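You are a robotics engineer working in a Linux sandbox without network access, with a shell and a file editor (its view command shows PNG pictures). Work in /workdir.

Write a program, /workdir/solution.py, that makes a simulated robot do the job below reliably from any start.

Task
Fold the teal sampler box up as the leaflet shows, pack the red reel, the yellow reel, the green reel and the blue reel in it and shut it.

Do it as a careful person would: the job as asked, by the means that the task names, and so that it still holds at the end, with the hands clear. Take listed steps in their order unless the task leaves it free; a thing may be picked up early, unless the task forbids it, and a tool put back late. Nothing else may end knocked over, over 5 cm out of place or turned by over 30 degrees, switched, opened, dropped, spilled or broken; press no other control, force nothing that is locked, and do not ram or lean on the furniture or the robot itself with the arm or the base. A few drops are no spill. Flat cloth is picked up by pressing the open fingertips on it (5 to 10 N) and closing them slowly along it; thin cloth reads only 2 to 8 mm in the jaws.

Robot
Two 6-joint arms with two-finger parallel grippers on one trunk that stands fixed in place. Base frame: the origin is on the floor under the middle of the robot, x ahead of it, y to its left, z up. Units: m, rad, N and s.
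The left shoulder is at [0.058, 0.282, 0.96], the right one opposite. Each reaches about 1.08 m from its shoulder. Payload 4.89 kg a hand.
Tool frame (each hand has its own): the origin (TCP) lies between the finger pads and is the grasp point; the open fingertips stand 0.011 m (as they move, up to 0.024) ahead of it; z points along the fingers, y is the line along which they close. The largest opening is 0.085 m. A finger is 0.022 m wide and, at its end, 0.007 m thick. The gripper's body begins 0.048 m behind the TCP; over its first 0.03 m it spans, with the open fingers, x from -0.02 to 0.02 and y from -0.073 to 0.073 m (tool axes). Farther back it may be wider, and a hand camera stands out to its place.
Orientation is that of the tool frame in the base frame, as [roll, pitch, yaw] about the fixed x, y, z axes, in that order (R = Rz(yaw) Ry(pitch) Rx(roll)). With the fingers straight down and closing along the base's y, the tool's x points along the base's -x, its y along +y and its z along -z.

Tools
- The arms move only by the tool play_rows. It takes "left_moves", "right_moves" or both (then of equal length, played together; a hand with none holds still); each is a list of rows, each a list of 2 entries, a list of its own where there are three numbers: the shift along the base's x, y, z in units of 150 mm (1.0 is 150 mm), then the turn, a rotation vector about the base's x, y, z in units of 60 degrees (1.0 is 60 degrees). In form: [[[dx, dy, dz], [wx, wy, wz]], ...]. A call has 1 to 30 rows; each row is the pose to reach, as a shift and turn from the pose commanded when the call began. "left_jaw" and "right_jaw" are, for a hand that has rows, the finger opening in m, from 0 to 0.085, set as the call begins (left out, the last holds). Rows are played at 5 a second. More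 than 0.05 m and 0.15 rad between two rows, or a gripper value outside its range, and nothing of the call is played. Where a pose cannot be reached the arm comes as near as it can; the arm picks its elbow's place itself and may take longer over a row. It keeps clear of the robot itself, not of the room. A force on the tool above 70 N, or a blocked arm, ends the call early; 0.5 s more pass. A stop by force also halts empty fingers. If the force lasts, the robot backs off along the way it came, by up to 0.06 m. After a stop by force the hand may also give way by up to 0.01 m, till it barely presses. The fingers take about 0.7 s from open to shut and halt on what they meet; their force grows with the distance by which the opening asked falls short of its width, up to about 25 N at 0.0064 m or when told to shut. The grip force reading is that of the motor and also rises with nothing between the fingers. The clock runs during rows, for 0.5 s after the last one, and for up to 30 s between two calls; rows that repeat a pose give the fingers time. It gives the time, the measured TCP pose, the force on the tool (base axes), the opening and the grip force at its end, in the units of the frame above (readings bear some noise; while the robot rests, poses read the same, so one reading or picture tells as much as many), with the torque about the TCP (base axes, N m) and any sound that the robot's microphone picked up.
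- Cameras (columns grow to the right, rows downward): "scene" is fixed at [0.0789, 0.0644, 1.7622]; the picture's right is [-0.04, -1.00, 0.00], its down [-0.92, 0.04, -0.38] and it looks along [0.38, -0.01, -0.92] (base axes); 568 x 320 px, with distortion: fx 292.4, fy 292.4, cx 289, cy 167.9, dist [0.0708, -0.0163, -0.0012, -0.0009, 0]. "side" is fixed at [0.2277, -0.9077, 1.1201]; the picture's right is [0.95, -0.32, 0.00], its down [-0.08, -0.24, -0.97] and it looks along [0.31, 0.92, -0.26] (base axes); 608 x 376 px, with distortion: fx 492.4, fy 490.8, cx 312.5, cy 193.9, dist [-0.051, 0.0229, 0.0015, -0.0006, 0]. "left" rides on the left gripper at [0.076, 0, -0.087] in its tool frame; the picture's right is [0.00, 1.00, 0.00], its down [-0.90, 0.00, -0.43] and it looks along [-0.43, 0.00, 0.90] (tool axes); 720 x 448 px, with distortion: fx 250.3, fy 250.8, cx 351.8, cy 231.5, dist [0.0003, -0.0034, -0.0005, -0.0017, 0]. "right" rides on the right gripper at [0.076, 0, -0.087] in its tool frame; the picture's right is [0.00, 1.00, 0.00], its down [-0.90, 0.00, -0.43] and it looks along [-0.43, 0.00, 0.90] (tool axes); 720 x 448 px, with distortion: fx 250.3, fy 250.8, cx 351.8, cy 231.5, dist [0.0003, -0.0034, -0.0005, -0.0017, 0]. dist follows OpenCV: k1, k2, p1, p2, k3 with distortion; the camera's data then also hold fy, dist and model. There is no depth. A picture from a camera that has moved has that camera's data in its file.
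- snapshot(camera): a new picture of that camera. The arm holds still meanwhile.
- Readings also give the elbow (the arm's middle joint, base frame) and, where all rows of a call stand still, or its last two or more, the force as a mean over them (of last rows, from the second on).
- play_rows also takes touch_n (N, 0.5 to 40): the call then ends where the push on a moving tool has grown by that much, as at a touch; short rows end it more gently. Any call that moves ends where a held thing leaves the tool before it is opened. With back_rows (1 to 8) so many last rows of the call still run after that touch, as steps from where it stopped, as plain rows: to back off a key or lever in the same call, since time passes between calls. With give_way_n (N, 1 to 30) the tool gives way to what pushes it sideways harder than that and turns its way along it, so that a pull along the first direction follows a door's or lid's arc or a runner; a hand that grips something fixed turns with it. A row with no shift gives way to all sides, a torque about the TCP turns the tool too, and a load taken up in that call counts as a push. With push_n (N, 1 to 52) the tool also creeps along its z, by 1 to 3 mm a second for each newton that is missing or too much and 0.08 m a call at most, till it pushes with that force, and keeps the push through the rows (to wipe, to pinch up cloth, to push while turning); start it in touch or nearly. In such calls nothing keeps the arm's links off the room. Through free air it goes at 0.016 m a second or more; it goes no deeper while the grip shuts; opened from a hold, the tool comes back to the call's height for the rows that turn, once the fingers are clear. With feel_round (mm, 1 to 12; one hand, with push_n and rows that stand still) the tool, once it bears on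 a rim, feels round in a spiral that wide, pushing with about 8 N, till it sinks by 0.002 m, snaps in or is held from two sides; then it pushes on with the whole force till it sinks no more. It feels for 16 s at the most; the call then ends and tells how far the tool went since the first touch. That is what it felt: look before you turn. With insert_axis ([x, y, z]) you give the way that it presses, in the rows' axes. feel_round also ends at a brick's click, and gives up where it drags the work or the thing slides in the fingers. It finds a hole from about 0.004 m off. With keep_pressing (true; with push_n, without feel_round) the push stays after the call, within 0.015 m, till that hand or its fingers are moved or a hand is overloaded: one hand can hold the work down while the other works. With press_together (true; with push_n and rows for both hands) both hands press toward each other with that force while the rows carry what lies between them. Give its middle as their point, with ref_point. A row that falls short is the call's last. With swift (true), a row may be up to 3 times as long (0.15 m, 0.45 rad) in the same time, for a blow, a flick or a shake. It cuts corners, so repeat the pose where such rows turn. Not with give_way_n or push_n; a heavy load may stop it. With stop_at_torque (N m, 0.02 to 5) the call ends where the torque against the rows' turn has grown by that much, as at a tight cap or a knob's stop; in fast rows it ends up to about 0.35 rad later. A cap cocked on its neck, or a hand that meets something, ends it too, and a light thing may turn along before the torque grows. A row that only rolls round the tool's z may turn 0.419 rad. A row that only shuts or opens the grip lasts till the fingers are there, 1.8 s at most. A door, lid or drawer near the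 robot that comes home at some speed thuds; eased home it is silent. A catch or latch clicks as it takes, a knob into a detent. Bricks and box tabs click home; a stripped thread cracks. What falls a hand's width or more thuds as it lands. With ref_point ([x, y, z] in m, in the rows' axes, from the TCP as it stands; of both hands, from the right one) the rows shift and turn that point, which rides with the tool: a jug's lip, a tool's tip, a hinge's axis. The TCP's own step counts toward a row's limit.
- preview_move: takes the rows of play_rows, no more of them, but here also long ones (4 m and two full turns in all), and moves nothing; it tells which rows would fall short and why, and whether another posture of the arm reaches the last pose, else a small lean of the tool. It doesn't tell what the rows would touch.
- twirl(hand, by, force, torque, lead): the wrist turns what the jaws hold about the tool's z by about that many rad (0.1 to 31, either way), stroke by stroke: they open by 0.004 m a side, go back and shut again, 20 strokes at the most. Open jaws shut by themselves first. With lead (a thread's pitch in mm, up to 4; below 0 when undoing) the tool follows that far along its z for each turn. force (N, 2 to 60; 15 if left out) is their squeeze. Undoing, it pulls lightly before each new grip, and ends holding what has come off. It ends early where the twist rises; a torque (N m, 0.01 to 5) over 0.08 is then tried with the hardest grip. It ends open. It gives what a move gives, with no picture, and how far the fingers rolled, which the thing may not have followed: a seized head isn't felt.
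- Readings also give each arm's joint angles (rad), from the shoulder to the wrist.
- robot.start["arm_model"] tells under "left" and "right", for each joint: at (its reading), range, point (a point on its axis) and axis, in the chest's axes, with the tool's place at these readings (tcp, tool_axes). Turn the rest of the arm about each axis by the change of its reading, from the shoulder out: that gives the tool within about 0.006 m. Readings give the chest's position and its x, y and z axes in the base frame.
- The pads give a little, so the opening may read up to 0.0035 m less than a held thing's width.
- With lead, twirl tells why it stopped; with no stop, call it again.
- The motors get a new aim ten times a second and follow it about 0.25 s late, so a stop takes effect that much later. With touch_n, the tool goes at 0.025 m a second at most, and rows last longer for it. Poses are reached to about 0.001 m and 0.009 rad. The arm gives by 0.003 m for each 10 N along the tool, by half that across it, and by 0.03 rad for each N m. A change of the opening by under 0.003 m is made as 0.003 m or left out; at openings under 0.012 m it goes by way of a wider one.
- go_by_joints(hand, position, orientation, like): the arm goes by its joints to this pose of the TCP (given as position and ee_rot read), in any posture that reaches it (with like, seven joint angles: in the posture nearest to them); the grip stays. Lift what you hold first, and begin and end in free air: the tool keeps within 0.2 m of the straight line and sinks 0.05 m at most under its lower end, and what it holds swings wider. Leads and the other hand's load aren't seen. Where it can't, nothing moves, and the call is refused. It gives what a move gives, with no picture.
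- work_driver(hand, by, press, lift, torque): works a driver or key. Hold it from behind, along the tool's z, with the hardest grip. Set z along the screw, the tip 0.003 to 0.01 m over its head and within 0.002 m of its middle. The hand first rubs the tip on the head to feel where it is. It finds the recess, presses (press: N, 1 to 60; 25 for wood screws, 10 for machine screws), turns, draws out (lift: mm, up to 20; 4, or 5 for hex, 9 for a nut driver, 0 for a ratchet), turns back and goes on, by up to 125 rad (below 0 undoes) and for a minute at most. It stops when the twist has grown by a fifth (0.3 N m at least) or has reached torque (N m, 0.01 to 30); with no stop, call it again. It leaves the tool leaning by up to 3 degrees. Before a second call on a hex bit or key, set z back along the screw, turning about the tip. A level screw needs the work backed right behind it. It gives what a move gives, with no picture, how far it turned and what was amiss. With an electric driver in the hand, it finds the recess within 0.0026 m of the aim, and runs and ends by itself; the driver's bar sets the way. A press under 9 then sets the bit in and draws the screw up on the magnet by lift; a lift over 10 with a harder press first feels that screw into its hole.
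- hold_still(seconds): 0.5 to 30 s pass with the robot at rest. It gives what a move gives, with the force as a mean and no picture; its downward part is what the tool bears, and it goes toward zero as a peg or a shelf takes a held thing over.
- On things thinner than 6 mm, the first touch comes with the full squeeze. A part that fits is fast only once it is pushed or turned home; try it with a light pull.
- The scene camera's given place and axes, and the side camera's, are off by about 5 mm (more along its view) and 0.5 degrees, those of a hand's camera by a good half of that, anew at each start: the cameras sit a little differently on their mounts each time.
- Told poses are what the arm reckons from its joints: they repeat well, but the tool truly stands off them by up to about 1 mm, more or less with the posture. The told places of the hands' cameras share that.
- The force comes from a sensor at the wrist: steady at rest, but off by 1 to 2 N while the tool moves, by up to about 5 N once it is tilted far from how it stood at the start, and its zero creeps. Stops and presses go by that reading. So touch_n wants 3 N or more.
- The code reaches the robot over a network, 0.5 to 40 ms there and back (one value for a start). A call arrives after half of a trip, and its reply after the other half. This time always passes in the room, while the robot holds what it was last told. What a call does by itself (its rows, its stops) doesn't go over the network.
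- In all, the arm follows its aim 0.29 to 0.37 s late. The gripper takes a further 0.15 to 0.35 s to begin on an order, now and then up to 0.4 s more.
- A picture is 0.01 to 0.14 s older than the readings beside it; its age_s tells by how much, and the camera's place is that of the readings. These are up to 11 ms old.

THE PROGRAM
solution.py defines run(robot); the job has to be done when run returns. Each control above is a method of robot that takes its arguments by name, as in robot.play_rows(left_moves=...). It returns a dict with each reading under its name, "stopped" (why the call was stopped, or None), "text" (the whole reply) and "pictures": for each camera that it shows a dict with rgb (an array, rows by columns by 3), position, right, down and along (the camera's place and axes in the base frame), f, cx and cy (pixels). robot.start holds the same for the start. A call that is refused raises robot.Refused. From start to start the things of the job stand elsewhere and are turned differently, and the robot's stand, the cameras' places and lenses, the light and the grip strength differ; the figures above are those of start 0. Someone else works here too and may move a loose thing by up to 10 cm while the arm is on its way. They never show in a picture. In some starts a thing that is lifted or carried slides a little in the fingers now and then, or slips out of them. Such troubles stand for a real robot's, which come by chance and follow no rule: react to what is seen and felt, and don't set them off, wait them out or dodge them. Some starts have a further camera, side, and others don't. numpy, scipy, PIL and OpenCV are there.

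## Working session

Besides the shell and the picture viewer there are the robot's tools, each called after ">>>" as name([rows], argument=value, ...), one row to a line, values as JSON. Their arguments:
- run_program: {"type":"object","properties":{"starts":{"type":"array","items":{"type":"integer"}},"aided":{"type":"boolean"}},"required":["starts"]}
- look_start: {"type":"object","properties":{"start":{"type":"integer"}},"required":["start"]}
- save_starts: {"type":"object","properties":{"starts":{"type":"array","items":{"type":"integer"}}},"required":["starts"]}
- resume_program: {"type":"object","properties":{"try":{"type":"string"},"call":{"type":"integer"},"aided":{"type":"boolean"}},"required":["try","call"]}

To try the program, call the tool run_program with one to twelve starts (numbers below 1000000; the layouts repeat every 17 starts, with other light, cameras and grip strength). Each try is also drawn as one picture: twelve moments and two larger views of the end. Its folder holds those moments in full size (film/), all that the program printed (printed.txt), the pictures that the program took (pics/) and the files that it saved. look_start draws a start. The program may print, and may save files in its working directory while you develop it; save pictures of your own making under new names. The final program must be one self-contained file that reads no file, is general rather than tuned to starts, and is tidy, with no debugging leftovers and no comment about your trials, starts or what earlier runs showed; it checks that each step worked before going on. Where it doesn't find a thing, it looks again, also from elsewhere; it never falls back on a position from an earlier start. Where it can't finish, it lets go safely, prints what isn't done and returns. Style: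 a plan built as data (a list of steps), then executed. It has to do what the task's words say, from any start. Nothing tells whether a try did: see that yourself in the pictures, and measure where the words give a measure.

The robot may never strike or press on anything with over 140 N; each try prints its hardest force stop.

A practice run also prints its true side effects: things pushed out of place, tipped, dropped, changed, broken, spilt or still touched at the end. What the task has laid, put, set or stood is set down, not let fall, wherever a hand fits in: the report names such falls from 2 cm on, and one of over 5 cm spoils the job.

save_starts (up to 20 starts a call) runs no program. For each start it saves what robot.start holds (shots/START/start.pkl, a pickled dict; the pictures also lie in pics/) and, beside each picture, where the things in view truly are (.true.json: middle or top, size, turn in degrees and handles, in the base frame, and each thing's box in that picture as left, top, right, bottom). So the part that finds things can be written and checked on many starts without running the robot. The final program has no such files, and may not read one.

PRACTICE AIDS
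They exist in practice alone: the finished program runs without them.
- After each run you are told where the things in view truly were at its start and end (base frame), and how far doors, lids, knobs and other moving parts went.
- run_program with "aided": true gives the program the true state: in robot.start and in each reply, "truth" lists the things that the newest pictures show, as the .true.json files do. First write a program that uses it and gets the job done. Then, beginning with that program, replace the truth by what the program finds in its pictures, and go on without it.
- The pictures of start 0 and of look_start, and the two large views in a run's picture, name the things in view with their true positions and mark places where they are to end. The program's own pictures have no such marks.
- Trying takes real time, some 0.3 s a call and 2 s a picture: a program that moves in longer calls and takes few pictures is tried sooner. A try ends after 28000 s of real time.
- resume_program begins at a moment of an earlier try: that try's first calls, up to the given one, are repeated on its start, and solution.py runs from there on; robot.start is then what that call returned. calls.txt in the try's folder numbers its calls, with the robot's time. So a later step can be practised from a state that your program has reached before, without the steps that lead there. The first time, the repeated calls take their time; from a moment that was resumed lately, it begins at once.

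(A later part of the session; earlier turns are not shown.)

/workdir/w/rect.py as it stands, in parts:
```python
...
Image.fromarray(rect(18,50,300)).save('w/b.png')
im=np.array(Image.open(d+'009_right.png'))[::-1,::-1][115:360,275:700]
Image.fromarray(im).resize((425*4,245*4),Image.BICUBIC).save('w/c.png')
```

View /workdir/w/a.png

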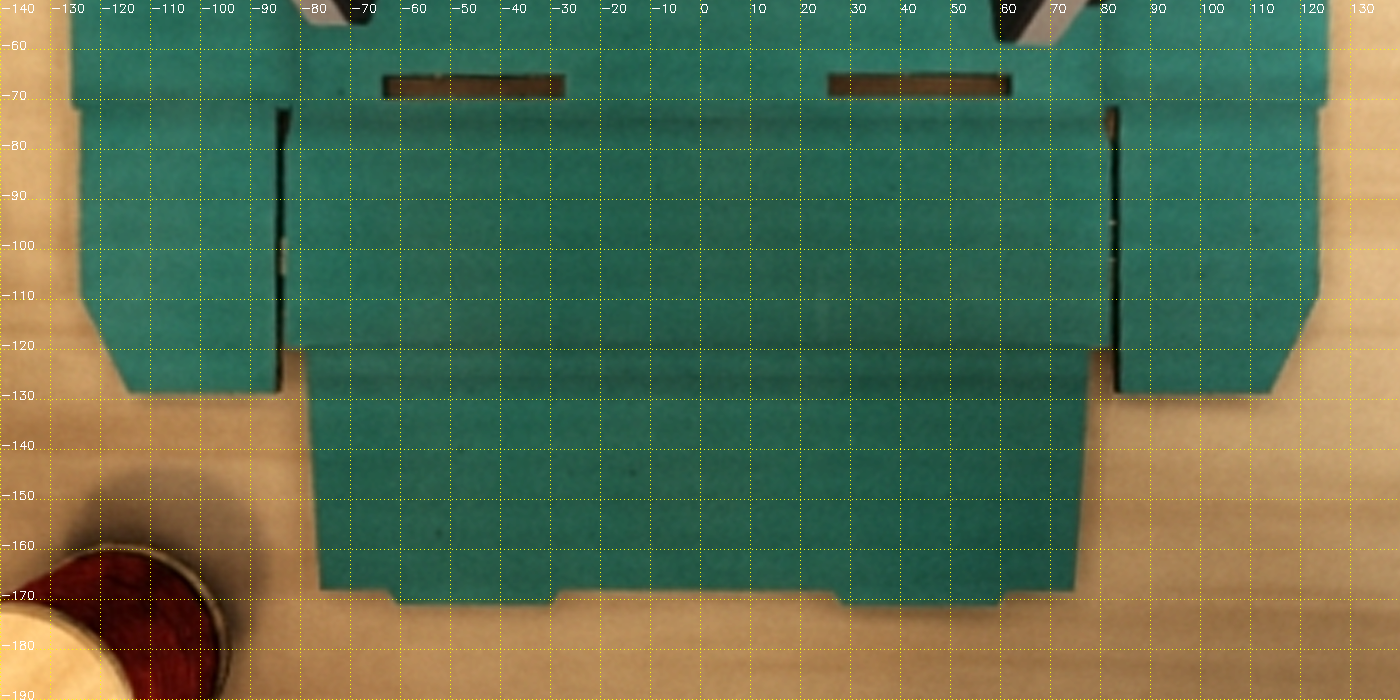

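View /workdir/w/b.png

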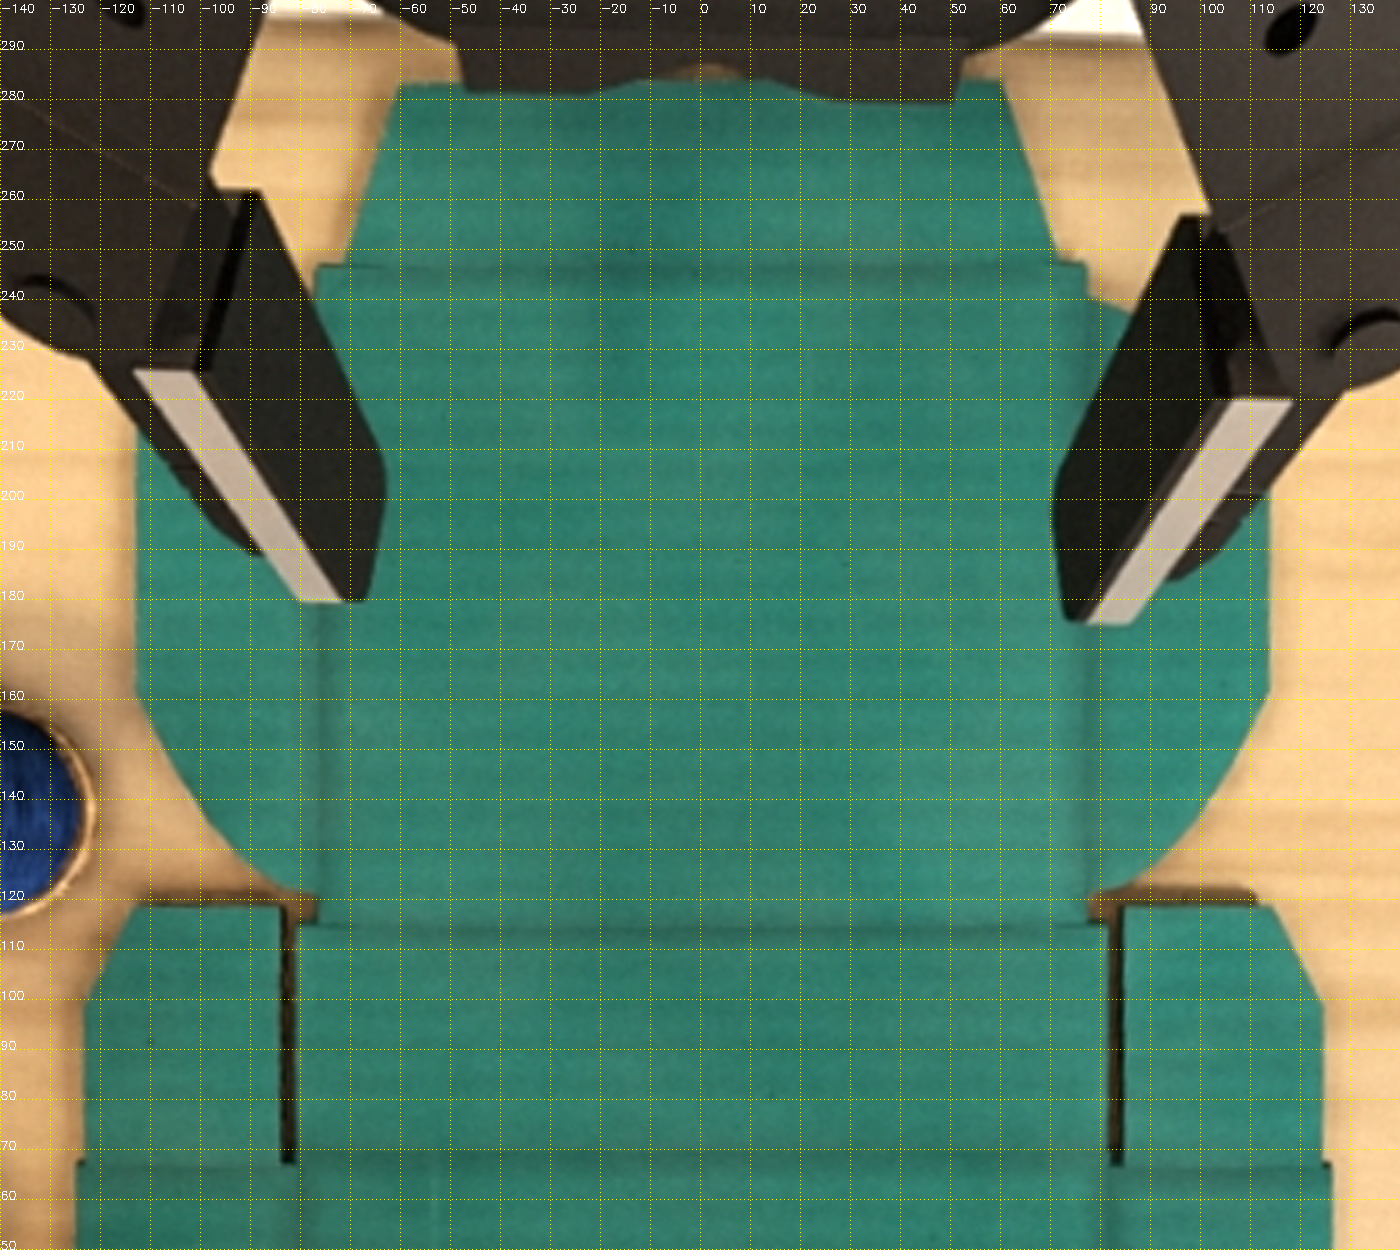

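View /workdir/w/c.png

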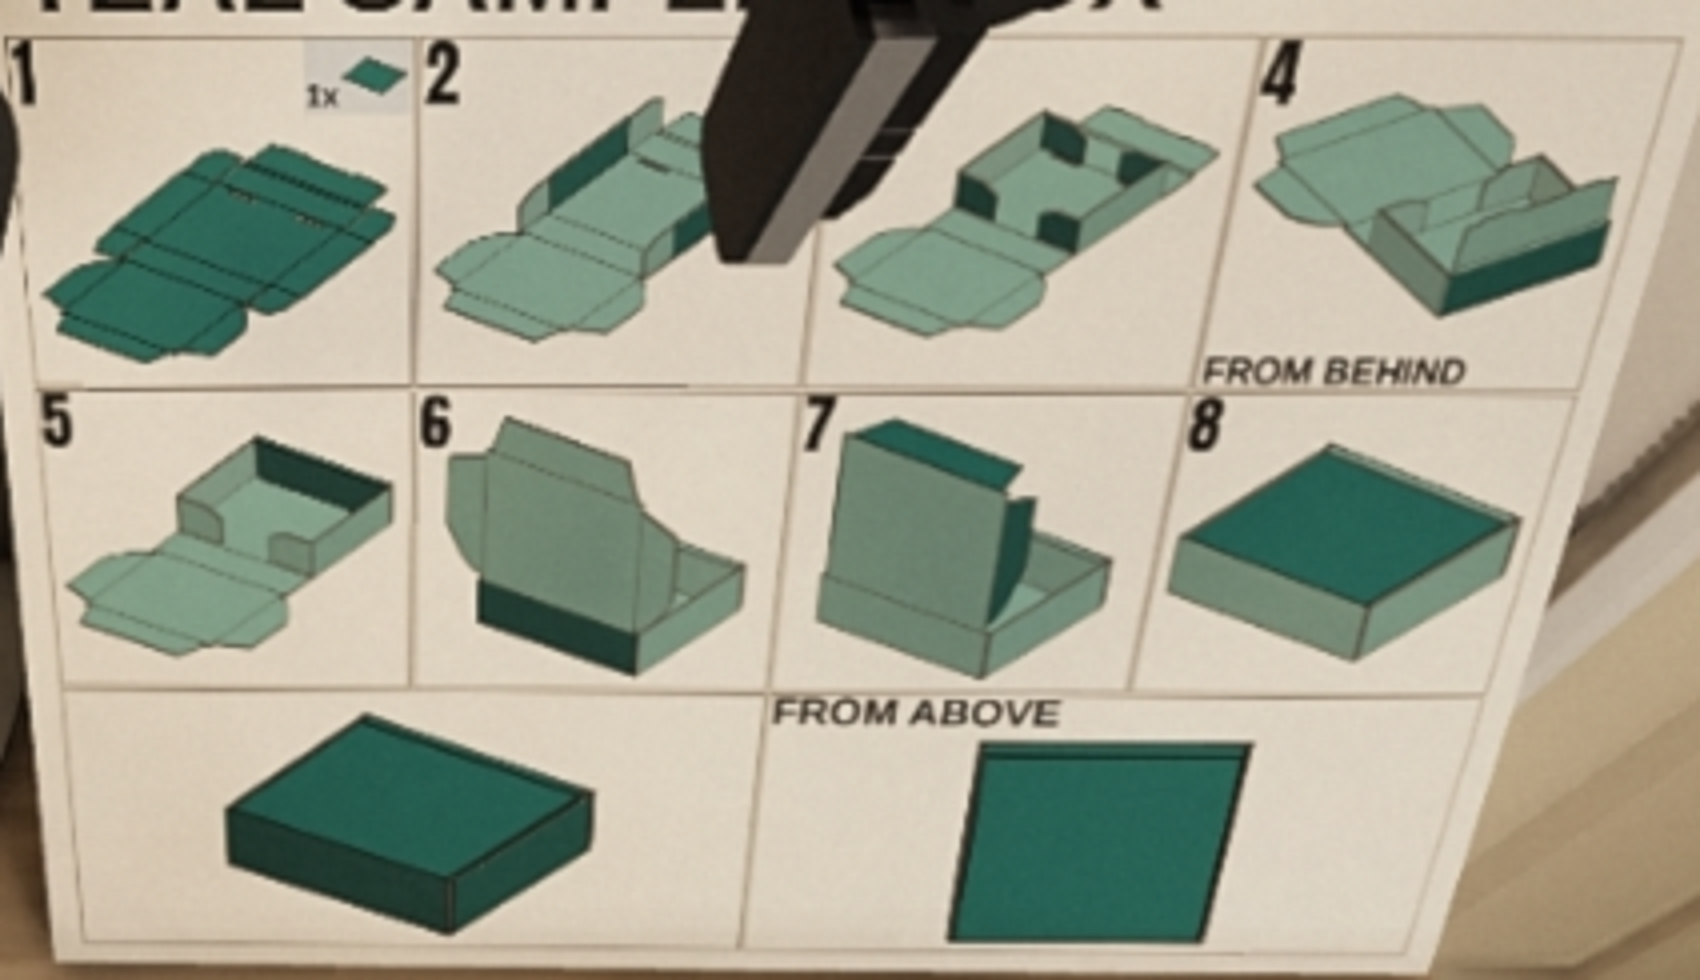

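```bash
cd /workdir
cat > w/lib0.py <<'E'
import numpy as np, json
from scipy.spatial.transform import Rotation as Rot, Slerp
np.set_printoptions(precision=1,suppress=True,linewidth=200)
HANDS=('left','right')
def unit(v): v=np.array(v,float); return v/np.linalg.norm(v)
def tipz(jaw):
    s=(jaw*500-5.3)/57.15
    return 0.024-0.05715*(1-np.sqrt(1-s*s))
def ori(cam,lean=(0,0)):
    """cam: heading (deg, box frame) of the tool's x; lean: degrees by which the wrist leans toward u, v"""
    a=np.radians(cam); x=np.array([np.cos(a),np.sin(a),0]); z=np.array([0,0,-1.])
    R=Rot.from_matrix(np.stack([x,np.cross(z,x),z],1))
    return Rot.from_rotvec(np.radians([-lean[1],lean[0],0]))*R
class Rig:
    def __init__(s,robot):
        s.robot=robot; s.r=robot.start; s.ang={}; s.n=0
        s.cmd={h:s.meas(h) for h in HANDS}
        s.jaw={h:(0 if s.r[h+'_opening']<0.004 else min(.085,s.r[h+'_opening'])) for h in HANDS}
        s.O=np.array([0.426,-0.1143,0.745]); s.B=Rot.from_euler('z',-88.4,degrees=True); s.box=None; s.things={}
        s.take(s.r)
    def meas(s,h): return np.array(s.r[h+'_position']),Rot.from_euler('xyz',s.r[h+'_ee_rot'])
    def take(s,r):
        if 'left_position' in r: s.r=r
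        t=r.get('truth') or []
        if isinstance(t,dict): t=t['things']
        s.ang={}
        for x in t:
            s.things[x['name']]=x
            if x['name']=='teal sampler box': s.box=(x['centre'],x['yaw'],x['tilt'])
            elif x['name'].startswith('teal') and 'now' in x: s.ang[''.join(w[0] for w in x['name'].split()[3:])]=x['now']
    def snap(s,c):
        r=s.robot.snapshot(camera=c); s.n+=1; s.take(r); print(s.n,'snap',c,s.box,s.angs()); return r
    def angs(s): return ' '.join('%s=%g'%(k,v) for k,v in sorted(s.ang.items()) if abs(v)>0.5)
    def world(s,h,p,R):
        R=s.B*R; return s.O+s.B.apply(np.array(p,float)/1000)-R.apply([0,0,tipz(s.jaw[h])]),R
    def tip(s,h):
        p,R=s.meas(h); return s.B.inv().apply(p+R.apply([0,0,tipz(s.jaw[h])])-s.O)*1000
    def force(s,h): return s.B.inv().apply(s.r.get(h+'_mean force',s.r[h+'_contact_force']))
    def go(s,left=None,right=None,step=40,rest=0,lj=None,rj=None,say=None,**kw):
        paths={}
        for h,w,j in (('left',left,lj),('right',right,rj)):
            if w is None: continue
            if j is not None: s.jaw[h]=j; kw[h+'_jaw']=j
            if isinstance(w,tuple): w=[w]
            paths[h]=[s.cmd[h]]+[s.world(h,*q) for q in w]
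        out={h:[] for h in paths}
        for i in range(max(len(p) for p in paths.values())-1):
            seg={h:(p[min(i,len(p)-1)],p[min(i+1,len(p)-1)]) for h,p in paths.items()}
            n=int(max(max(np.linalg.norm(b[0]-a[0])*1000/step,(b[1]*a[1].inv()).magnitude()/0.13) for a,b in seg.values()))+1
            for h,(a,b) in seg.items():
                w=(b[1]*a[1].inv()).as_rotvec(); t=np.array([0,0,tipz(s.jaw[h])])
                pa=a[0]+a[1].apply(t); pb=b[0]+b[1].apply(t)
                for k in range(1,n+1):
                    R=Rot.from_rotvec(w*k/n)*a[1]; out[h].append((pa+(pb-pa)*k/n-R.apply(t),R))
        for h in out: out[h]+=[out[h][-1]]*rest
        N=len(next(iter(out.values())))
        for i in range(0,N,30):
            for h in out:
                p0,R0=s.cmd[h]
                kw[h+'_moves']=[[list((p-p0)/0.15),list((R*R0.inv()).as_rotvec()/(np.pi/3))] for p,R in out[h][i:i+30]]
                s.cmd[h]=out[h][i:i+30][-1]
            r=s.robot.play_rows(**kw); s.n+=1; s.take(r)
            extra=[l for l in r['text'].split('\n') if not l.startswith(('left_','right_','time_s','chest','left joints','right joints'))]
            if extra: print('   >>',' | '.join(extra)[:400])
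            if r['stopped'] or 'push_n' in kw:
                for h in out: s.cmd[h]=(s.meas(h)[0],s.cmd[h][1] if 'touch_n' in kw or 'push_n' in kw else s.meas(h)[1])
            if r['stopped']: break
        if say: print(s.n,say,*['%s %s F%s'%(h[0],s.tip(h),s.force(h)) for h in out],s.angs())
        return r
E
cat > w/e1.py <<'E'
def run(robot):
    g=Rig(robot)
    L=ori(180,(-30,0)); R=ori(0,(0,0))
    g.go(left=((-40,0,120),L),right=((140,0,120),R),lj=0,rj=0,rest=3,say='above')
    print(g.r['left_joint angles'],g.r['right_joint angles'])
    g.go(left=((-40,0,20),L),right=((135,0,12),R),rest=3,say='near')
    g.snap('right')
    g.go(left=((-40,0,0),L),step=1,touch_n=5,say='touch')
    g.go(right=((135,0,-8),R),step=1,touch_n=4,say='touch')
    p=g.tip('left'); g.go(left=(p-[0,0,2],L),rest=3,say='press')
    z=g.tip('right')[2]
    for dz in (0,.5,1,1.5,2): g.go(right=((135,0,z+dz),R),rest=3,say='up %.1f'%(z+dz))
    g.snap('side'); g.snap('left')
E
cat w/lib0.py w/e1.py > solution.py
```

```text
(no output)
```

>>> run_program(starts=[0], aided=true)

```text
start 0: the program ran to its end; ended at 21 s after 13 calls; force stops 0; side effects: sampler is still touched; picture: runs/003_start0/film.png
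truly, at the start (base frame, m): teal sampler box middle [0.426, -0.114, 0.746], turned -88.0 degrees; red reel middle [0.243, -0.002, 0.761], turned 136.0 degrees; teal sampler box inside top [0.428, -0.114, 0.748], turned -88.0 degrees; yellow reel middle [0.314, 0.057, 0.761], turned -95.0 degrees; green reel middle [0.459, 0.056, 0.761], turned -83.0 degrees; blue reel middle [0.562, 0.034, 0.761], turned -47.0 degrees; show tray leaflet middle [0.803, 0.375, 0.884], turned -90.0 degrees; side rail middle [0.668, 0.26, 0.753], turned -90.0 degrees; side rail middle [0.62, 0.26, 0.753], turned -90.0 degrees; corner post middle [0.57, 0.285, 0.768], turned -90.0 degrees; corner post middle [0.57, 0.235, 0.768], turned -90.0 degrees; corner post middle [0.57, 0.335, 0.768], turned -90.0 degrees; light switch rocker middle [0.886, -0.25, 1.143], turned to 7.0 degrees (shut -7.0, open 7.0); corner post middle [0.57, 0.185, 0.768], turned -90.0 degrees; teal sampler box right lid wing middle [0.615, -0.203, 0.746], turned to 0.0 degrees (shut 90.0, open 0.0); end board middle [0.515, 0.11, 0.765], turned 0.0 degrees
truly, at the end (base frame, m): teal sampler box middle [0.426, -0.114, 0.746], turned -88.0 degrees; red reel middle [0.243, -0.002, 0.761], turned 136.0 degrees; teal sampler box inside top [0.428, -0.114, 0.748], turned -88.0 degrees; yellow reel middle [0.314, 0.057, 0.761], turned -95.0 degrees; green reel middle [0.459, 0.056, 0.761], turned -83.0 degrees; blue reel middle [0.562, 0.034, 0.761], turned -47.0 degrees; teal sampler box right side middle [0.429, -0.218, 0.746], turned to 0.0 degrees (shut 90.0, open 0.0); teal sampler box left side middle [0.423, -0.01, 0.746], turned to 0.0 degrees (shut 90.0, open 0.0); teal sampler box right back ear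 middle [0.522, -0.216, 0.747], turned to 0.0 degrees (shut 90.0, open 0.0); teal sampler box right front ear middle [0.332, -0.221, 0.747], turned to 0.0 degrees (shut 90.0, open 0.0); teal sampler box left back ear middle [0.517, -0.008, 0.746], turned to 0.0 degrees (shut 90.0, open 0.0); teal sampler box front wall middle [0.332, -0.117, 0.746], turned to 0.0 degrees (shut 90.0, open 0.0); teal sampler box back wall middle [0.52, -0.112, 0.746], turned to 0.0 degrees (shut 90.0, open 0.0); teal sampler box left front ear middle [0.327, -0.013, 0.747], turned to 0.0 degrees (shut 90.0, open 0.0); teal sampler box wall top middle [0.306, -0.117, 0.747], turned to -0.0 degrees (shut 90.0, open 0.0); teal sampler box inner wall middle [0.28, -0.118, 0.747], turned to -0.0 degrees (shut 90.0, open 0.0)
truly, parts that move: light switch rocker turns from -7 (shut) to 7 (open) degrees: 7 at the start, 7 to 7 on the way, 7 at the end; teal sampler box right lid wing turns from 90 (shut) to 0 (open) degrees: 0 at the start, 0 to 0 on the way, 0 at the end; teal sampler box right side turns from 90 (shut) to 0 (open) degrees: 0 at the start, 0 to 0 on the way, 0 at the end; teal sampler box left side turns from 90 (shut) to 0 (open) degrees: 0 at the start, 0 to 0 on the way, 0 at the end; teal sampler box right back ear turns from 90 (shut) to 0 (open) degrees: 0 at the start, 0 to 0 on the way, 0 at the end; teal sampler box left back ear turns from 90 (shut) to 0 (open) degrees: 0 at the start, 0 to 0 on the way, 0 at the end; teal sampler box front wall turns from 90 (shut) to 0 (open) degrees: -0 at the start, -0 to -0 on the way, 0 at the end; teal sampler box back wall turns from 90 (shut) to 0 (open) degrees: -0 at the start, -0 to -0 on the way, 0 at the end
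1 above l [-40.5   0.1 120.7] F[ 0.4 -0.9 -0.2] r [140.5   0.1 120.5] F[0.3 0.  0.5] 
[0.52, 0.333, 0.0, 2.089, 2.716, 1.133, -0.951] [0.086, -0.038, 0.0, 2.314, 2.276, 1.574, -1.513]
2 near l [-40.2   0.2  20.2] F[ 0.6 -0.6  0.4] r [135.2  -0.3  11.8] F[0.3 0.4 0.4] 
3 snap right ([0.426, -0.114, 0.746], -88.0, 0) 
   >> stopped in row 17 (left hand): the force on the tool changed by as much as was asked; the commanded pose now lies on the row's line, as far along as the tool got
4 touch l [-40.1   0.2   8.8] F[ 0.7 -0.8  1.2] 
   >> stopped in row 12 (right hand): the force on the tool changed by as much as was asked; the commanded pose now lies on the row's line, as far along as the tool got
5 touch r [135.1  -0.    3. ] F[0.8 0.1 1.7] 
6 press l [-40.1   0.1   8.6] F[-0.1 -1.5  5. ] 
7 up 3.0 r [135.1  -0.    3. ] F[ 0.8 -0.1  1.2] 
8 up 3.5 r [135.1  -0.    3. ] F[ 0.9 -0.1  1.2] 
9 up 4.0 r [135.   -0.3   4. ] F[1.  0.1 0.9] 
10 up 4.5 r [135.   -0.3   4. ] F[1.  0.1 0.9] 
11 up 5.0 r [135.2  -0.2   5. ] F[0.6 0.1 0.8] 
12 snap side ([0.426, -0.114, 0.746], -88.0, 0) 
13 snap left ([0.426, -0.114, 0.746], -88.0, 0)
```

```bash
cd /workdir; cat > w/show.py <<'E'
import sys, glob, os, numpy as np, cv2
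from PIL import Image
# show.py RUN [cols] [width] names...   (RUN: number or 'last'); names: substrings of picture files
run=sys.argv[1]
d=sorted(glob.glob('runs/*'),key=lambda p:int(os.path.basename(p).split('_')[0]))[-1] if run=='last' else glob.glob('runs/%03d_*'%int(run))[0]
cols=int(sys.argv[2]); W=int(sys.argv[3]); names=sys.argv[4:]
fs=sorted(f for f in glob.glob(d+'/pics/*.png') if not os.path.basename(f).startswith('000'))
if names: fs=[f for n in names for f in sorted(glob.glob(d+'/pics/*.png')+glob.glob(d+'/*.png')+glob.glob(d+'/film/*.png')) if n in f[len(d):] and ('000_' in n or '/000_' not in f)]
ims=[]
for f in fs:
    im=np.array(Image.open(f).convert('RGB'))
    if 'side' in f and os.environ.get('CROP'):
        a=list(map(int,os.environ['CROP'].split(','))); im=im[a[1]:a[3],a[0]:a[2]]
    if f.endswith(('_left.png','_right.png')): im=im[::-1,::-1]
    im=cv2.resize(im,(W,int(W*448/720)),interpolation=cv2.INTER_CUBIC if W>im.shape[1] else cv2.INTER_AREA)
    im=(255*(im/255)**0.75).astype(np.uint8)
    cv2.putText(im,os.path.basename(f)[:-4],(4,16),0,0.55,(255,255,0),2); ims.append(im)
while len(ims)%cols: ims.append(np.zeros_like(ims[0]))
Image.fromarray(np.vstack([np.hstack(ims[i:i+cols]) for i in range(0,len(ims),cols)])).save('w/a.png'); print(d,len(fs))
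E
CROP=130,110,450,320 python3 w/show.py last 3 600
```

```text
runs/003_start0 3
```

View /workdir/w/a.png

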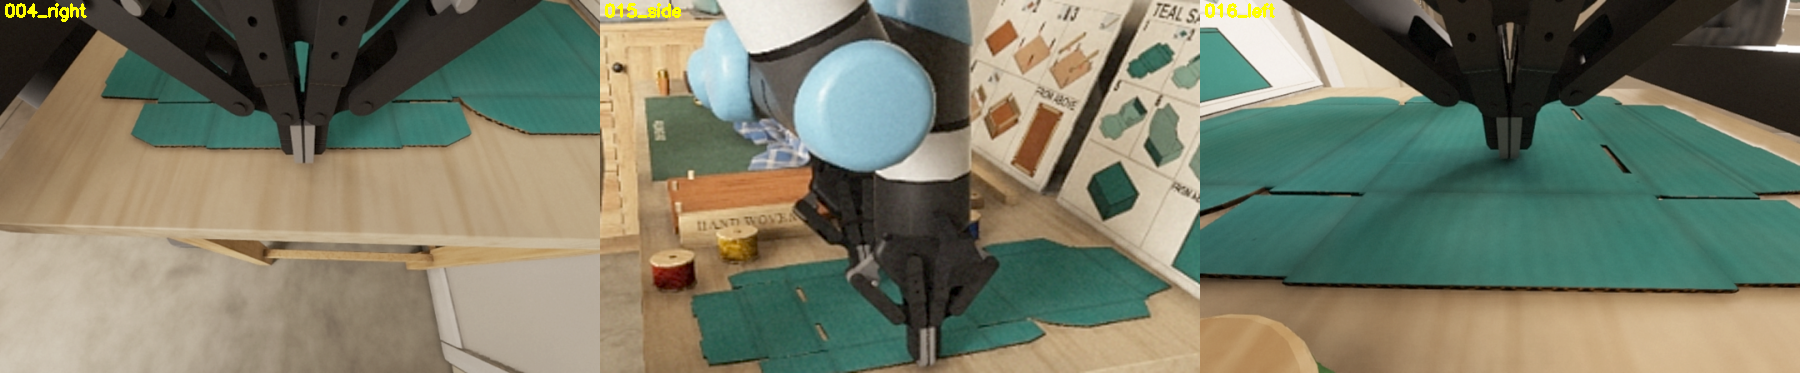

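```bash
cd /workdir; cat > w/e1.py <<'E'
def run(robot):
    g=Rig(robot)
    L=ori(180,(-30,0)); R=ori(0,(0,0))
    g.go(left=((-40,0,120),L),right=((142,0,120),R),lj=0,rj=0,rest=3)
    g.go(left=((-40,0,14),L),right=((142,0,6),R),rest=3,say='near')
    g.go(left=((-40,0,0),L),step=1,touch_n=5,say='touch')
    g.go(right=((142,0,-8),R),step=1,touch_n=4,say='touch')
    p=g.tip('left'); g.go(left=(p-[0,0,7],L),rest=3,say='press')
    g.snap('left')
    z=g.tip('right')[2]+1
    g.go(right=((140,0,z),R),rest=3,say='up')
    for u in (138.5,137,136,135): g.go(right=((u,0,z),R),rest=3,say='in %.1f'%u)
    for u,w in ((135,4),(134.5,8),(133.5,12),(132,16),(130,20)): g.go(right=((u,0,w),R),rest=3,step=2,say='lift')
    g.snap('left')
    for u,w in ((122,20),(114,22),(106,25),(100,28),(94,30)): g.go(right=((u,0,w),R),rest=3,step=4,say='fold')
    g.snap('left')
    g.go(right=((140,0,30),R),rest=3,step=8,say='back')
    g.snap('left')
    robot.hold_still(seconds=20)
    g.snap('left')
    print(g.r.keys())
E
cat w/lib0.py w/e1.py > solution.py
```

```text
(no output)
```

>>> run_program(starts=[0], aided=true)

```text
start 0: the program ran to its end; ended at 60 s after 27 calls; force stops 0; side effects: sampler is still touched; picture: runs/004_start0/film.png
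truly, at the start (base frame, m): teal sampler box middle [0.426, -0.114, 0.746], turned -88.0 degrees; red reel middle [0.243, -0.002, 0.761], turned 136.0 degrees; teal sampler box inside top [0.428, -0.114, 0.748], turned -88.0 degrees; yellow reel middle [0.314, 0.057, 0.761], turned -95.0 degrees; green reel middle [0.459, 0.056, 0.761], turned -83.0 degrees; blue reel middle [0.562, 0.034, 0.761], turned -47.0 degrees; show tray leaflet middle [0.803, 0.375, 0.884], turned -90.0 degrees; side rail middle [0.668, 0.26, 0.753], turned -90.0 degrees; side rail middle [0.62, 0.26, 0.753], turned -90.0 degrees; corner post middle [0.57, 0.285, 0.768], turned -90.0 degrees; corner post middle [0.57, 0.235, 0.768], turned -90.0 degrees; corner post middle [0.57, 0.335, 0.768], turned -90.0 degrees; light switch rocker middle [0.886, -0.25, 1.143], turned to 7.0 degrees (shut -7.0, open 7.0); corner post middle [0.57, 0.185, 0.768], turned -90.0 degrees; teal sampler box right lid wing middle [0.615, -0.203, 0.746], turned to 0.0 degrees (shut 90.0, open 0.0); end board middle [0.515, 0.11, 0.765], turned 0.0 degrees
truly, at the end (base frame, m): teal sampler box middle [0.426, -0.114, 0.746], turned -89.0 degrees; red reel middle [0.243, -0.002, 0.761], turned 136.0 degrees; teal sampler box inside top [0.428, -0.114, 0.748], turned -89.0 degrees; yellow reel middle [0.314, 0.057, 0.761], turned -95.0 degrees; green reel middle [0.459, 0.056, 0.761], turned -83.0 degrees; blue reel middle [0.562, 0.034, 0.761], turned -47.0 degrees; teal sampler box left side middle [0.424, -0.01, 0.747], turned to 0.1 degrees (shut 90.0, open 0.0); teal sampler box right side middle [0.429, -0.218, 0.747], turned to 0.1 degrees (shut 90.0, open 0.0); teal sampler box left back ear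 middle [0.517, -0.008, 0.747], turned to 0.1 degrees (shut 90.0, open 0.0); teal sampler box front wall middle [0.332, -0.117, 0.747], turned to 0.0 degrees (shut 90.0, open 0.0); teal sampler box back wall middle [0.521, -0.112, 0.746], turned to 0.1 degrees (shut 90.0, open 0.0); teal sampler box left front ear middle [0.327, -0.013, 0.747], turned to 0.0 degrees (shut 90.0, open 0.0); teal sampler box right back ear middle [0.523, -0.216, 0.747], turned to 0.0 degrees (shut 90.0, open 0.0); teal sampler box right front ear middle [0.332, -0.221, 0.747], turned to -0.0 degrees (shut 90.0, open 0.0); teal sampler box wall top middle [0.306, -0.117, 0.747], turned to -0.0 degrees (shut 90.0, open 0.0); teal sampler box inner wall middle [0.281, -0.118, 0.747], turned to -0.0 degrees (shut 90.0, open 0.0)
truly, parts that move: light switch rocker turns from -7 (shut) to 7 (open) degrees: 7 at the start, 7 to 7 on the way, 7 at the end; teal sampler box right lid wing turns from 90 (shut) to 0 (open) degrees: 0 at the start, 0 to 0 on the way, 0 at the end; teal sampler box right side turns from 90 (shut) to 0 (open) degrees: 0 at the start, 0 to 11.7 on the way, 0.1 at the end; teal sampler box left side turns from 90 (shut) to 0 (open) degrees: 0 at the start, 0 to 0.1 on the way, 0.1 at the end; teal sampler box right back ear turns from 90 (shut) to 0 (open) degrees: 0 at the start, 0 to 0 on the way, 0 at the end; teal sampler box left back ear turns from 90 (shut) to 0 (open) degrees: 0 at the start, 0 to 0.1 on the way, 0.1 at the end; teal sampler box front wall turns from 90 (shut) to 0 (open) degrees: -0 at the start, -0 to -0 on the way, 0 at the end; teal sampler box back wall turns from 90 (shut) to 0 (open) degrees: -0 at the start, -0 to 0.1 on the way, 0.1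 at the end
2 near l [-39.7   0.4  14.3] F[ 0.6 -0.7  0.5] r [141.8  -0.5   6.1] F[0.5 0.6 0.5] 
   >> stopped in row 10 (left hand): the force on the tool changed by as much as was asked; the commanded pose now lies on the row's line, as far along as the tool got
3 touch l [-39.9   0.3   8.4] F[ 0.4 -0.8  1.5] 
   >> stopped in row 9 (right hand): the force on the tool changed by as much as was asked; the commanded pose now lies on the row's line, as far along as the tool got
4 touch r [141.8  -0.5  -0.1] F[ 0.4 -0.6  1.1] 
5 press l [-40.    0.2   8. ] F[-1.5 -3.9 16.5] 
6 snap left ([0.426, -0.114, 0.746], -88.0, 0) 
7 up r [139.4   0.2   1.2] F[ 0.4 -0.4  0.5] 
8 in 138.5 r [138.6   0.1   1.4] F[0.6 0.4 0.3] 
9 in 137.0 r [137.7   0.1   1.5] F[ 0.8 -0.3  0. ] 
10 in 136.0 r [137.6   0.1   1.6] F[ 3.6 -0.2 -0.1] 
11 in 135.0 r [137.5   0.2   1.6] F[ 7.3 -0.8  2.5] 
12 lift r [137.2   0.1   3.5] F[ 7.   0.2 -0.3] rs=2.4
13 lift r [136.5   0.1   7.8] F[ 5.  -0.1 -1.3] rs=7.9
14 lift r [136.   -0.2  11. ] F[ 7.1  0.8 -2.1] rs=11.7
15 lift r [131.6   0.4  16.4] F[ 0.8 -0.3 -0.2] 
16 lift r [129.9  -0.1  19.8] F[ 1.3 -0.9  0.9] 
17 snap left ([0.426, -0.114, 0.746], -89.0, 0) 
18 fold r [122.3   0.1  20.3] F[ 0.2 -0.4  0.2] 
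19 fold r [113.6  -0.2  22.1] F[ 0.4 -0.3  0.2] 
20 fold r [106.1  -0.3  24.5] F[0.7 0.1 0.8] 
21 fold r [99.8 -0.2 28. ] F[ 0.9 -0.  -0.2] 
22 fold r [94.4  0.1 29.8] F[ 1.1 -0.4 -0.1] 
23 snap left ([0.426, -0.114, 0.746], -89.0, 0) 
24 back r [139.5   0.1  30.2] F[-0.2 -0.   0.9] 
25 snap left ([0.426, -0.114, 0.746], -89.0, 0) 
26 snap left ([0.426, -0.114, 0.746], -89.0, 0) 
dict_keys(['stopped', 'text', 'time_s', 'left_position', 'left_ee_rot', 'left_contact_force', 'left_mean force', 'left_moment', 'left_opening', 'left_grip_force', 'left_joint angles', 'left_elbow', 'right_position', 'right_ee_rot', 'right_contact_force', 'right_mean force', 'right_moment', 'right_opening', 'right_grip_force', 'right_joint angles', 'right_elbow', "right joints allow a turn about the tool's z of", 'chest position', 'chest axes', 'truth', 'pictures'])
```

```bash
cd /workdir; cat > w/e1.py <<'E'
def run(robot):
    g=Rig(robot)
    L=ori(180,(-30,0)); R=ori(0,(0,0))
    g.go(left=((-40,0,120),L),right=((142,0,120),R),lj=0,rj=0,rest=3)
    g.go(left=((-40,0,14),L),right=((142,0,6),R),rest=3,say='near')
    g.go(left=((-40,0,-2),L),right=((140,0,-0.5),R),step=3,rest=3,say='press')
    g.snap('left')
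    g.go(right=((133.5,0,-0.5),R),step=2,rest=4,say='in')
    def arc(t,r=41):
        t=np.radians(t); return (81.5+11+r*np.cos(t)+1.5*np.sin(t),0,1.5+r*np.sin(t)-2*np.cos(t))
    for t in (5,10,15,20,25,30,40): g.go(right=(arc(t),R),rest=4,step=2,say='lift %d'%t)
    g.go(right=((126,0,20),R),rest=4,step=2,say='down')
    g.go(right=((140,0,20),R),rest=4,step=4,say='back')
    for u,w in ((140,3),(125,3),(114,22),(106,25),(100,28),(94,30),(140,30),(85,30),(78,30),(140,30)): g.go(right=((u,0,w),R),rest=4,step=4,say='fold')
    g.snap('left')
    g.take(robot.hold_still(seconds=20)); print(g.angs())
E
cat w/lib0.py w/e1.py > solution.py
```

```text
(no output)
```

>>> run_program(starts=[0], aided=true)

```text
start 0: the program ran to its end; ended at 77 s after 26 calls; force stops 0; side effects: sampler is still touched; picture: runs/005_start0/film.png
truly, at the start (base frame, m): teal sampler box middle [0.426, -0.114, 0.746], turned -88.0 degrees; red reel middle [0.243, -0.002, 0.761], turned 136.0 degrees; teal sampler box inside top [0.428, -0.114, 0.748], turned -88.0 degrees; yellow reel middle [0.314, 0.057, 0.761], turned -95.0 degrees; green reel middle [0.459, 0.056, 0.761], turned -83.0 degrees; blue reel middle [0.562, 0.034, 0.761], turned -47.0 degrees; show tray leaflet middle [0.803, 0.375, 0.884], turned -90.0 degrees; side rail middle [0.668, 0.26, 0.753], turned -90.0 degrees; side rail middle [0.62, 0.26, 0.753], turned -90.0 degrees; corner post middle [0.57, 0.285, 0.768], turned -90.0 degrees; corner post middle [0.57, 0.235, 0.768], turned -90.0 degrees; corner post middle [0.57, 0.335, 0.768], turned -90.0 degrees; light switch rocker middle [0.886, -0.25, 1.143], turned to 7.0 degrees (shut -7.0, open 7.0); corner post middle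 [0.57, 0.185, 0.768], turned -90.0 degrees; teal sampler box right lid wing middle [0.615, -0.203, 0.746], turned to 0.0 degrees (shut 90.0, open 0.0); end board middle [0.515, 0.11, 0.765], turned 0.0 degrees
truly, at the end (base frame, m): teal sampler box middle [0.427, -0.112, 0.746], turned -89.0 degrees; red reel middle [0.243, -0.002, 0.761], turned 136.0 degrees; teal sampler box inside top [0.429, -0.112, 0.748], turned -89.0 degrees; yellow reel middle [0.314, 0.057, 0.761], turned -95.0 degrees; green reel middle [0.459, 0.056, 0.761], turned -83.0 degrees; blue reel middle [0.562, 0.034, 0.761], turned -47.0 degrees; teal sampler box left side middle [0.425, -0.008, 0.747], turned to 0.1 degrees (shut 90.0, open 0.0); teal sampler box right side middle [0.43, -0.206, 0.766], turned to 58.2 degrees (shut 90.0, open 0.0); teal sampler box front wall middle [0.333, -0.115, 0.747], turned to 0.0 degrees (shut 90.0, open 0.0); teal sampler box left back ear middle [0.518, -0.006, 0.747], turned to 0.1 degrees (shut 90.0, open 0.0); teal sampler box back wall middle [0.522, -0.11, 0.746], turned to 0.1 degrees (shut 90.0, open 0.0); teal sampler box right back ear middle [0.523, -0.203, 0.766], turned to 0.0 degrees (shut 90.0, open 0.0); teal sampler box right front ear middle [0.333, -0.208, 0.766], turned to -0.0 degrees (shut 90.0, open 0.0); teal sampler box left front ear middle [0.328, -0.011, 0.747], turned to 0.1 degrees (shut 90.0, open 0.0); teal sampler box wall top middle [0.307, -0.115, 0.747], turned to -0.0 degrees (shut 90.0, open 0.0); teal sampler box inner wall middle [0.282, -0.116, 0.747], turned to -0.0 degrees (shut 90.0, open 0.0)
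truly, parts that move: light switch rocker turns from -7 (shut) to 7 (open) degrees: 7 at the start, 7 to 7 on the way, 7 at the end; teal sampler box right lid wing turns from 90 (shut) to 0 (open) degrees: 0 at the start, 0 to 0 on the way, 0 at the end; teal sampler box right side turns from 90 (shut) to 0 (open) degrees: 0 at the start, 0 to 111.8 on the way, 58.2 at the end; teal sampler box left side turns from 90 (shut) to 0 (open) degrees: 0 at the start, 0 to 0.1 on the way, 0.1 at the end; teal sampler box right back ear turns from 90 (shut) to 0 (open) degrees: 0 at the start, 0 to 0 on the way, 0 at the end; teal sampler box left back ear turns from 90 (shut) to 0 (open) degrees: 0 at the start, 0 to 0.1 on the way, 0.1 at the end; teal sampler box front wall turns from 90 (shut) to 0 (open) degrees: -0 at the start, -0 to -0 on the way, 0 at the end; teal sampler box back wall turns from 90 (shut) to 0 (open) degrees: -0 at the start, -0 to 0.1 on the way, 0.1 at the end
2 near l [-39.7   0.3  14.2] F[ 0.7 -0.6  0.4] r [141.9   0.1   6. ] F[0.2 0.5 0.4] 
3 press l [-39.9   0.2   7.8] F[-2.  -5.3 25.3] r [139.7  -0.5   0.3] F[0.3 0.3 1. ] 
4 snap left ([0.426, -0.114, 0.746], -88.0, 0) 
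5 in r [137.1  -0.7   0.3] F[13.9 -0.9  3.9] 
6 lift 5 r [137.3  -0.6   2.7] F[10.3  0.6 -0.3] rs=3.4
7 lift 10 r [136.5  -0.6   6.2] F[12.4 -0.2 -0.5] rs=7.8
8 lift 15 r [135.8  -0.4   9.9] F[ 9.9  0.8 -1.8] rs=12.4
9 lift 20 r [135.   -0.8  13.2] F[11.8  0.2 -1.8] rs=16.9
10 lift 25 r [134.   -0.7  16.2] F[10.3  0.3 -1.1] rs=20.9
11 lift 30 r [132.3  -0.6  19.9] F[9.7 0.4 0.2] rs=25.4
12 lift 40 r [127.9  -0.6  27.4] F[10.8  0.   3. ] rs=36.4
13 down r [130.7  -0.8  22.3] F[15.7 -1.7  7.2] rs=28.9
14 back r [140.3  -0.2  20.4] F[ 0.6 -0.5  1. ] rs=15.2
15 fold r [139.9  -0.1   3.5] F[ 0.6 -0.4  0.4] rs=15.2
16 fold r [131.8   0.2   4.9] F[24.4  0.8  6.1] rs=17.3
17 fold r [116.7   0.6  24. ] F[9.5 0.2 4.8] rs=53.2
18 fold r [107.3   0.2  26.8] F[ 6.3 -0.9  3.4] rs=67.6
19 fold r [101.   -0.1  28.6] F[ 4.  -0.3  0. ] rs=76.2
20 fold r [94.8  0.1 30. ] F[ 3.5 -0.4 -0.8] rs=84.4
21 fold r [140.   -0.1  30.1] F[ 0.7 -0.   0.5] rs=43.1
22 fold r [86.  -0.2 30.4] F[5.2 1.  0.4] rs=99.9
23 fold r [79.7 -0.2 29.7] F[ 5.2 -0.3 -0.1] rs=111.8
24 fold r [140.2  -0.3  30.7] F[-0.2 -0.5  0.4] rs=58.2
25 snap left ([0.427, -0.112, 0.746], -89.0, 0) rs=58.2
rs=58.2
```

```bash
cd /workdir; cat > w/e1.py <<'E'
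def run(robot):
    g=Rig(robot); g.O=np.array([0.427,-0.112,0.745]); g.B=Rot.from_euler('z',-88.7,degrees=True)
    R=ori(0,(0,0))
    g.snap('left')
    for u in (122,118,114,108,100,94): g.go(right=((u,0,30),R),rest=5,step=4,say='load')
    g.take(robot.hold_still(seconds=30)); print('held',g.angs(),g.force('right'))
    g.go(right=((78,0,30),R),rest=4,step=4,say='fold')
    g.take(robot.hold_still(seconds=30)); print('held',g.angs(),g.force('right'))
    for u in (86,94,102,110,118,130): g.go(right=((u,0,30),R),rest=5,step=4,say='unload')
    for u,w in ((68,28),(56,24),(48,17),(44,11),(42,6)):
        g.go(right=[((80,0,32),R),((66,0,28),R),((u,0,w),R)],rest=4,step=5,say='fold')
        g.go(right=[((66,0,32),R),((80,0,34),R),((125,0,32),R)],rest=4,step=8,say='back')
    g.snap('left')
E
cat w/lib0.py w/e1.py > solution.py
```

```text
(no output)
```

>>> resume_program(try="005_start0", call=26, aided=true)

```text
start 0: the program ran to its end; ended at 208 s after 27 calls; force stops 0; side effects: sampler is still touched; picture: runs/006_start0/film.png
truly, at the start (base frame, m): teal sampler box middle [0.426, -0.114, 0.746], turned -88.0 degrees; red reel middle [0.243, -0.002, 0.761], turned 136.0 degrees; teal sampler box inside top [0.428, -0.114, 0.748], turned -88.0 degrees; yellow reel middle [0.314, 0.057, 0.761], turned -95.0 degrees; green reel middle [0.459, 0.056, 0.761], turned -83.0 degrees; blue reel middle [0.562, 0.034, 0.761], turned -47.0 degrees; show tray leaflet middle [0.803, 0.375, 0.884], turned -90.0 degrees; side rail middle [0.668, 0.26, 0.753], turned -90.0 degrees; side rail middle [0.62, 0.26, 0.753], turned -90.0 degrees; corner post middle [0.57, 0.285, 0.768], turned -90.0 degrees; corner post middle [0.57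, 0.235, 0.768], turned -90.0 degrees; corner post middle [0.57, 0.335, 0.768], turned -90.0 degrees; light switch rocker middle [0.886, -0.25, 1.143], turned to 7.0 degrees (shut -7.0, open 7.0); corner post middle [0.57, 0.185, 0.768], turned -90.0 degrees; teal sampler box right lid wing middle [0.615, -0.203, 0.746], turned to 0.0 degrees (shut 90.0, open 0.0); end board middle [0.515, 0.11, 0.765], turned 0.0 degrees
truly, at the end (base frame, m): teal sampler box middle [0.428, -0.111, 0.746], turned -88.0 degrees; red reel middle [0.243, -0.002, 0.761], turned 136.0 degrees; teal sampler box inside top [0.43, -0.111, 0.748], turned -88.0 degrees; yellow reel middle [0.314, 0.057, 0.761], turned -95.0 degrees; green reel middle [0.459, 0.056, 0.761], turned -83.0 degrees; blue reel middle [0.562, 0.034, 0.761], turned -47.0 degrees; teal sampler box right side middle [0.43, -0.191, 0.769], turned to 94.7 degrees (shut 90.0, open 0.0); teal sampler box left side middle [0.425, -0.007, 0.747], turned to 0.2 degrees (shut 90.0, open 0.0); teal sampler box right front ear middle [0.342, -0.213, 0.771], turned to -42.5 degrees (shut 90.0, open 0.0); teal sampler box right back ear middle [0.518, -0.205, 0.77], turned to -42.5 degrees (shut 90.0, open 0.0); teal sampler box front wall middle [0.334, -0.114, 0.747], turned to 0.0 degrees (shut 90.0, open 0.0); teal sampler box left back ear middle [0.518, -0.005, 0.747], turned to 0.2 degrees (shut 90.0, open 0.0); teal sampler box back wall middle [0.522, -0.108, 0.746], turned to 0.1 degrees (shut 90.0, open 0.0); teal sampler box left front ear middle [0.328, -0.01, 0.747], turned to 0.1 degrees (shut 90.0, open 0.0); teal sampler box wall top middle [0.308, -0.115, 0.747], turned to -0.0 degrees (shut 90.0, open 0.0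); teal sampler box inner wall middle [0.282, -0.116, 0.747], turned to -0.0 degrees (shut 90.0, open 0.0)
truly, parts that move: light switch rocker turns from -7 (shut) to 7 (open) degrees: 7 at the start, 7 to 7 on the way, 7 at the end; teal sampler box right lid wing turns from 90 (shut) to 0 (open) degrees: 0 at the start, 0 to 0 on the way, 0 at the end; teal sampler box right side turns from 90 (shut) to 0 (open) degrees: 0 at the start, 0 to 162.2 on the way, 94.7 at the end; teal sampler box left side turns from 90 (shut) to 0 (open) degrees: 0 at the start, 0 to 0.2 on the way, 0.2 at the end; teal sampler box right back ear turns from 90 (shut) to 0 (open) degrees: 0 at the start, -78.9 to 0 on the way, -42.5 at the end; teal sampler box left back ear turns from 90 (shut) to 0 (open) degrees: 0 at the start, 0 to 0.2 on the way, 0.2 at the end; teal sampler box front wall turns from 90 (shut) to 0 (open) degrees: -0 at the start, -0 to -0 on the way, 0 at the end; teal sampler box back wall turns from 90 (shut) to 0 (open) degrees: -0 at the start, -0 to 0.2 on the way, 0.1 at the end
1 snap left ([0.427, -0.112, 0.746], -89.0, 0) rs=58.2
2 load r [121.9  -0.3  30.1] F[0.7 0.3 1.2] rs=58.2
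3 load r [118.4  -0.1  29.3] F[0.1 0.2 0.8] rs=58.2
4 load r [114.7  -0.   29.6] F[ 1.2 -0.1  1. ] rs=63.2
5 load r [108.4  -0.2  29.6] F[1.6 0.7 1.1] rs=71.5
6 load r [100.4  -0.1  29.5] F[2.9 0.1 1.1] rs=82.2
7 load r [94.9 -0.2 29.9] F[ 2.8 -0.4  1.4] rs=89.7
held rs=89.9 [ 3.  -0.4  1.3]
8 fold r [79.1  0.2 29.1] F[ 4.3 -0.4  0.3] rs=119.4
held rs=119.7 [ 3.8 -0.3  0.4]
9 unload r [85.9 -0.4 30. ] F[ 1.1 -0.5  2. ] rs=107
10 unload r [94.2 -0.2 30. ] F[1.3 1.  0.6] rs=91.4
11 unload r [102.3   0.5  29.5] F[ 0.4 -0.   0.8] rs=80.4
12 unload r [110.3   0.1  29.6] F[ 0.2 -0.1  1. ] rs=70.8
13 unload r [118.3   0.1  29.4] F[ 0.  -0.1  0.7] rs=70.8
14 unload r [130.4  -0.3  29.6] F[0.2 0.1 0.8] rs=70.7
15 fold r [68.7  0.3 27.9] F[ 5.3 -0.   2.1] rbe=-1.6 rfe=-1.6 rs=135.1
16 back r [124.6   0.3  31.7] F[0.1 0.2 0.8] rbe=-1.4 rfe=-1.4 rs=76
17 fold r [59.   0.6 25.5] F[13.6 -0.6  7. ] rbe=-27.2 rfe=-27.2 rs=146.2
18 back r [124.8   0.2  31.4] F[-0.   0.   1.1] rbe=-9.7 rfe=-9.7 rs=81.8
19 fold r [48.5  1.3 19.1] F[12.2  0.2 10.5] rbe=-69.9 rfe=-69.9 rs=158.2
20 back r [125.3   0.1  31.5] F[-0.   0.4  0.8] rbe=-33 rfe=-32.9 rs=87.7
21 fold r [45.6  1.5 16.7] F[11.4 -0.9 17.1] rbe=-78.8 rfe=-78.8 rs=161.2
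22 back r [124.8   0.2  31.7] F[-0.8 -0.4  0.5] rbe=-39.6 rfe=-39.5 rs=92
23 fold r [49.7  1.7 15.8] F[29.2 -2.1 29.7] rbe=-78.9 rfe=-78.8 rs=162.2
24 back r [124.9   0.1  31.7] F[0.1 0.3 0.8] rbe=-42.5 rfe=-42.5 rs=94.7
25 snap left ([0.428, -0.111, 0.746], -88.0, 0) rbe=-42.5 rfe=-42.5 rs=94.7
```

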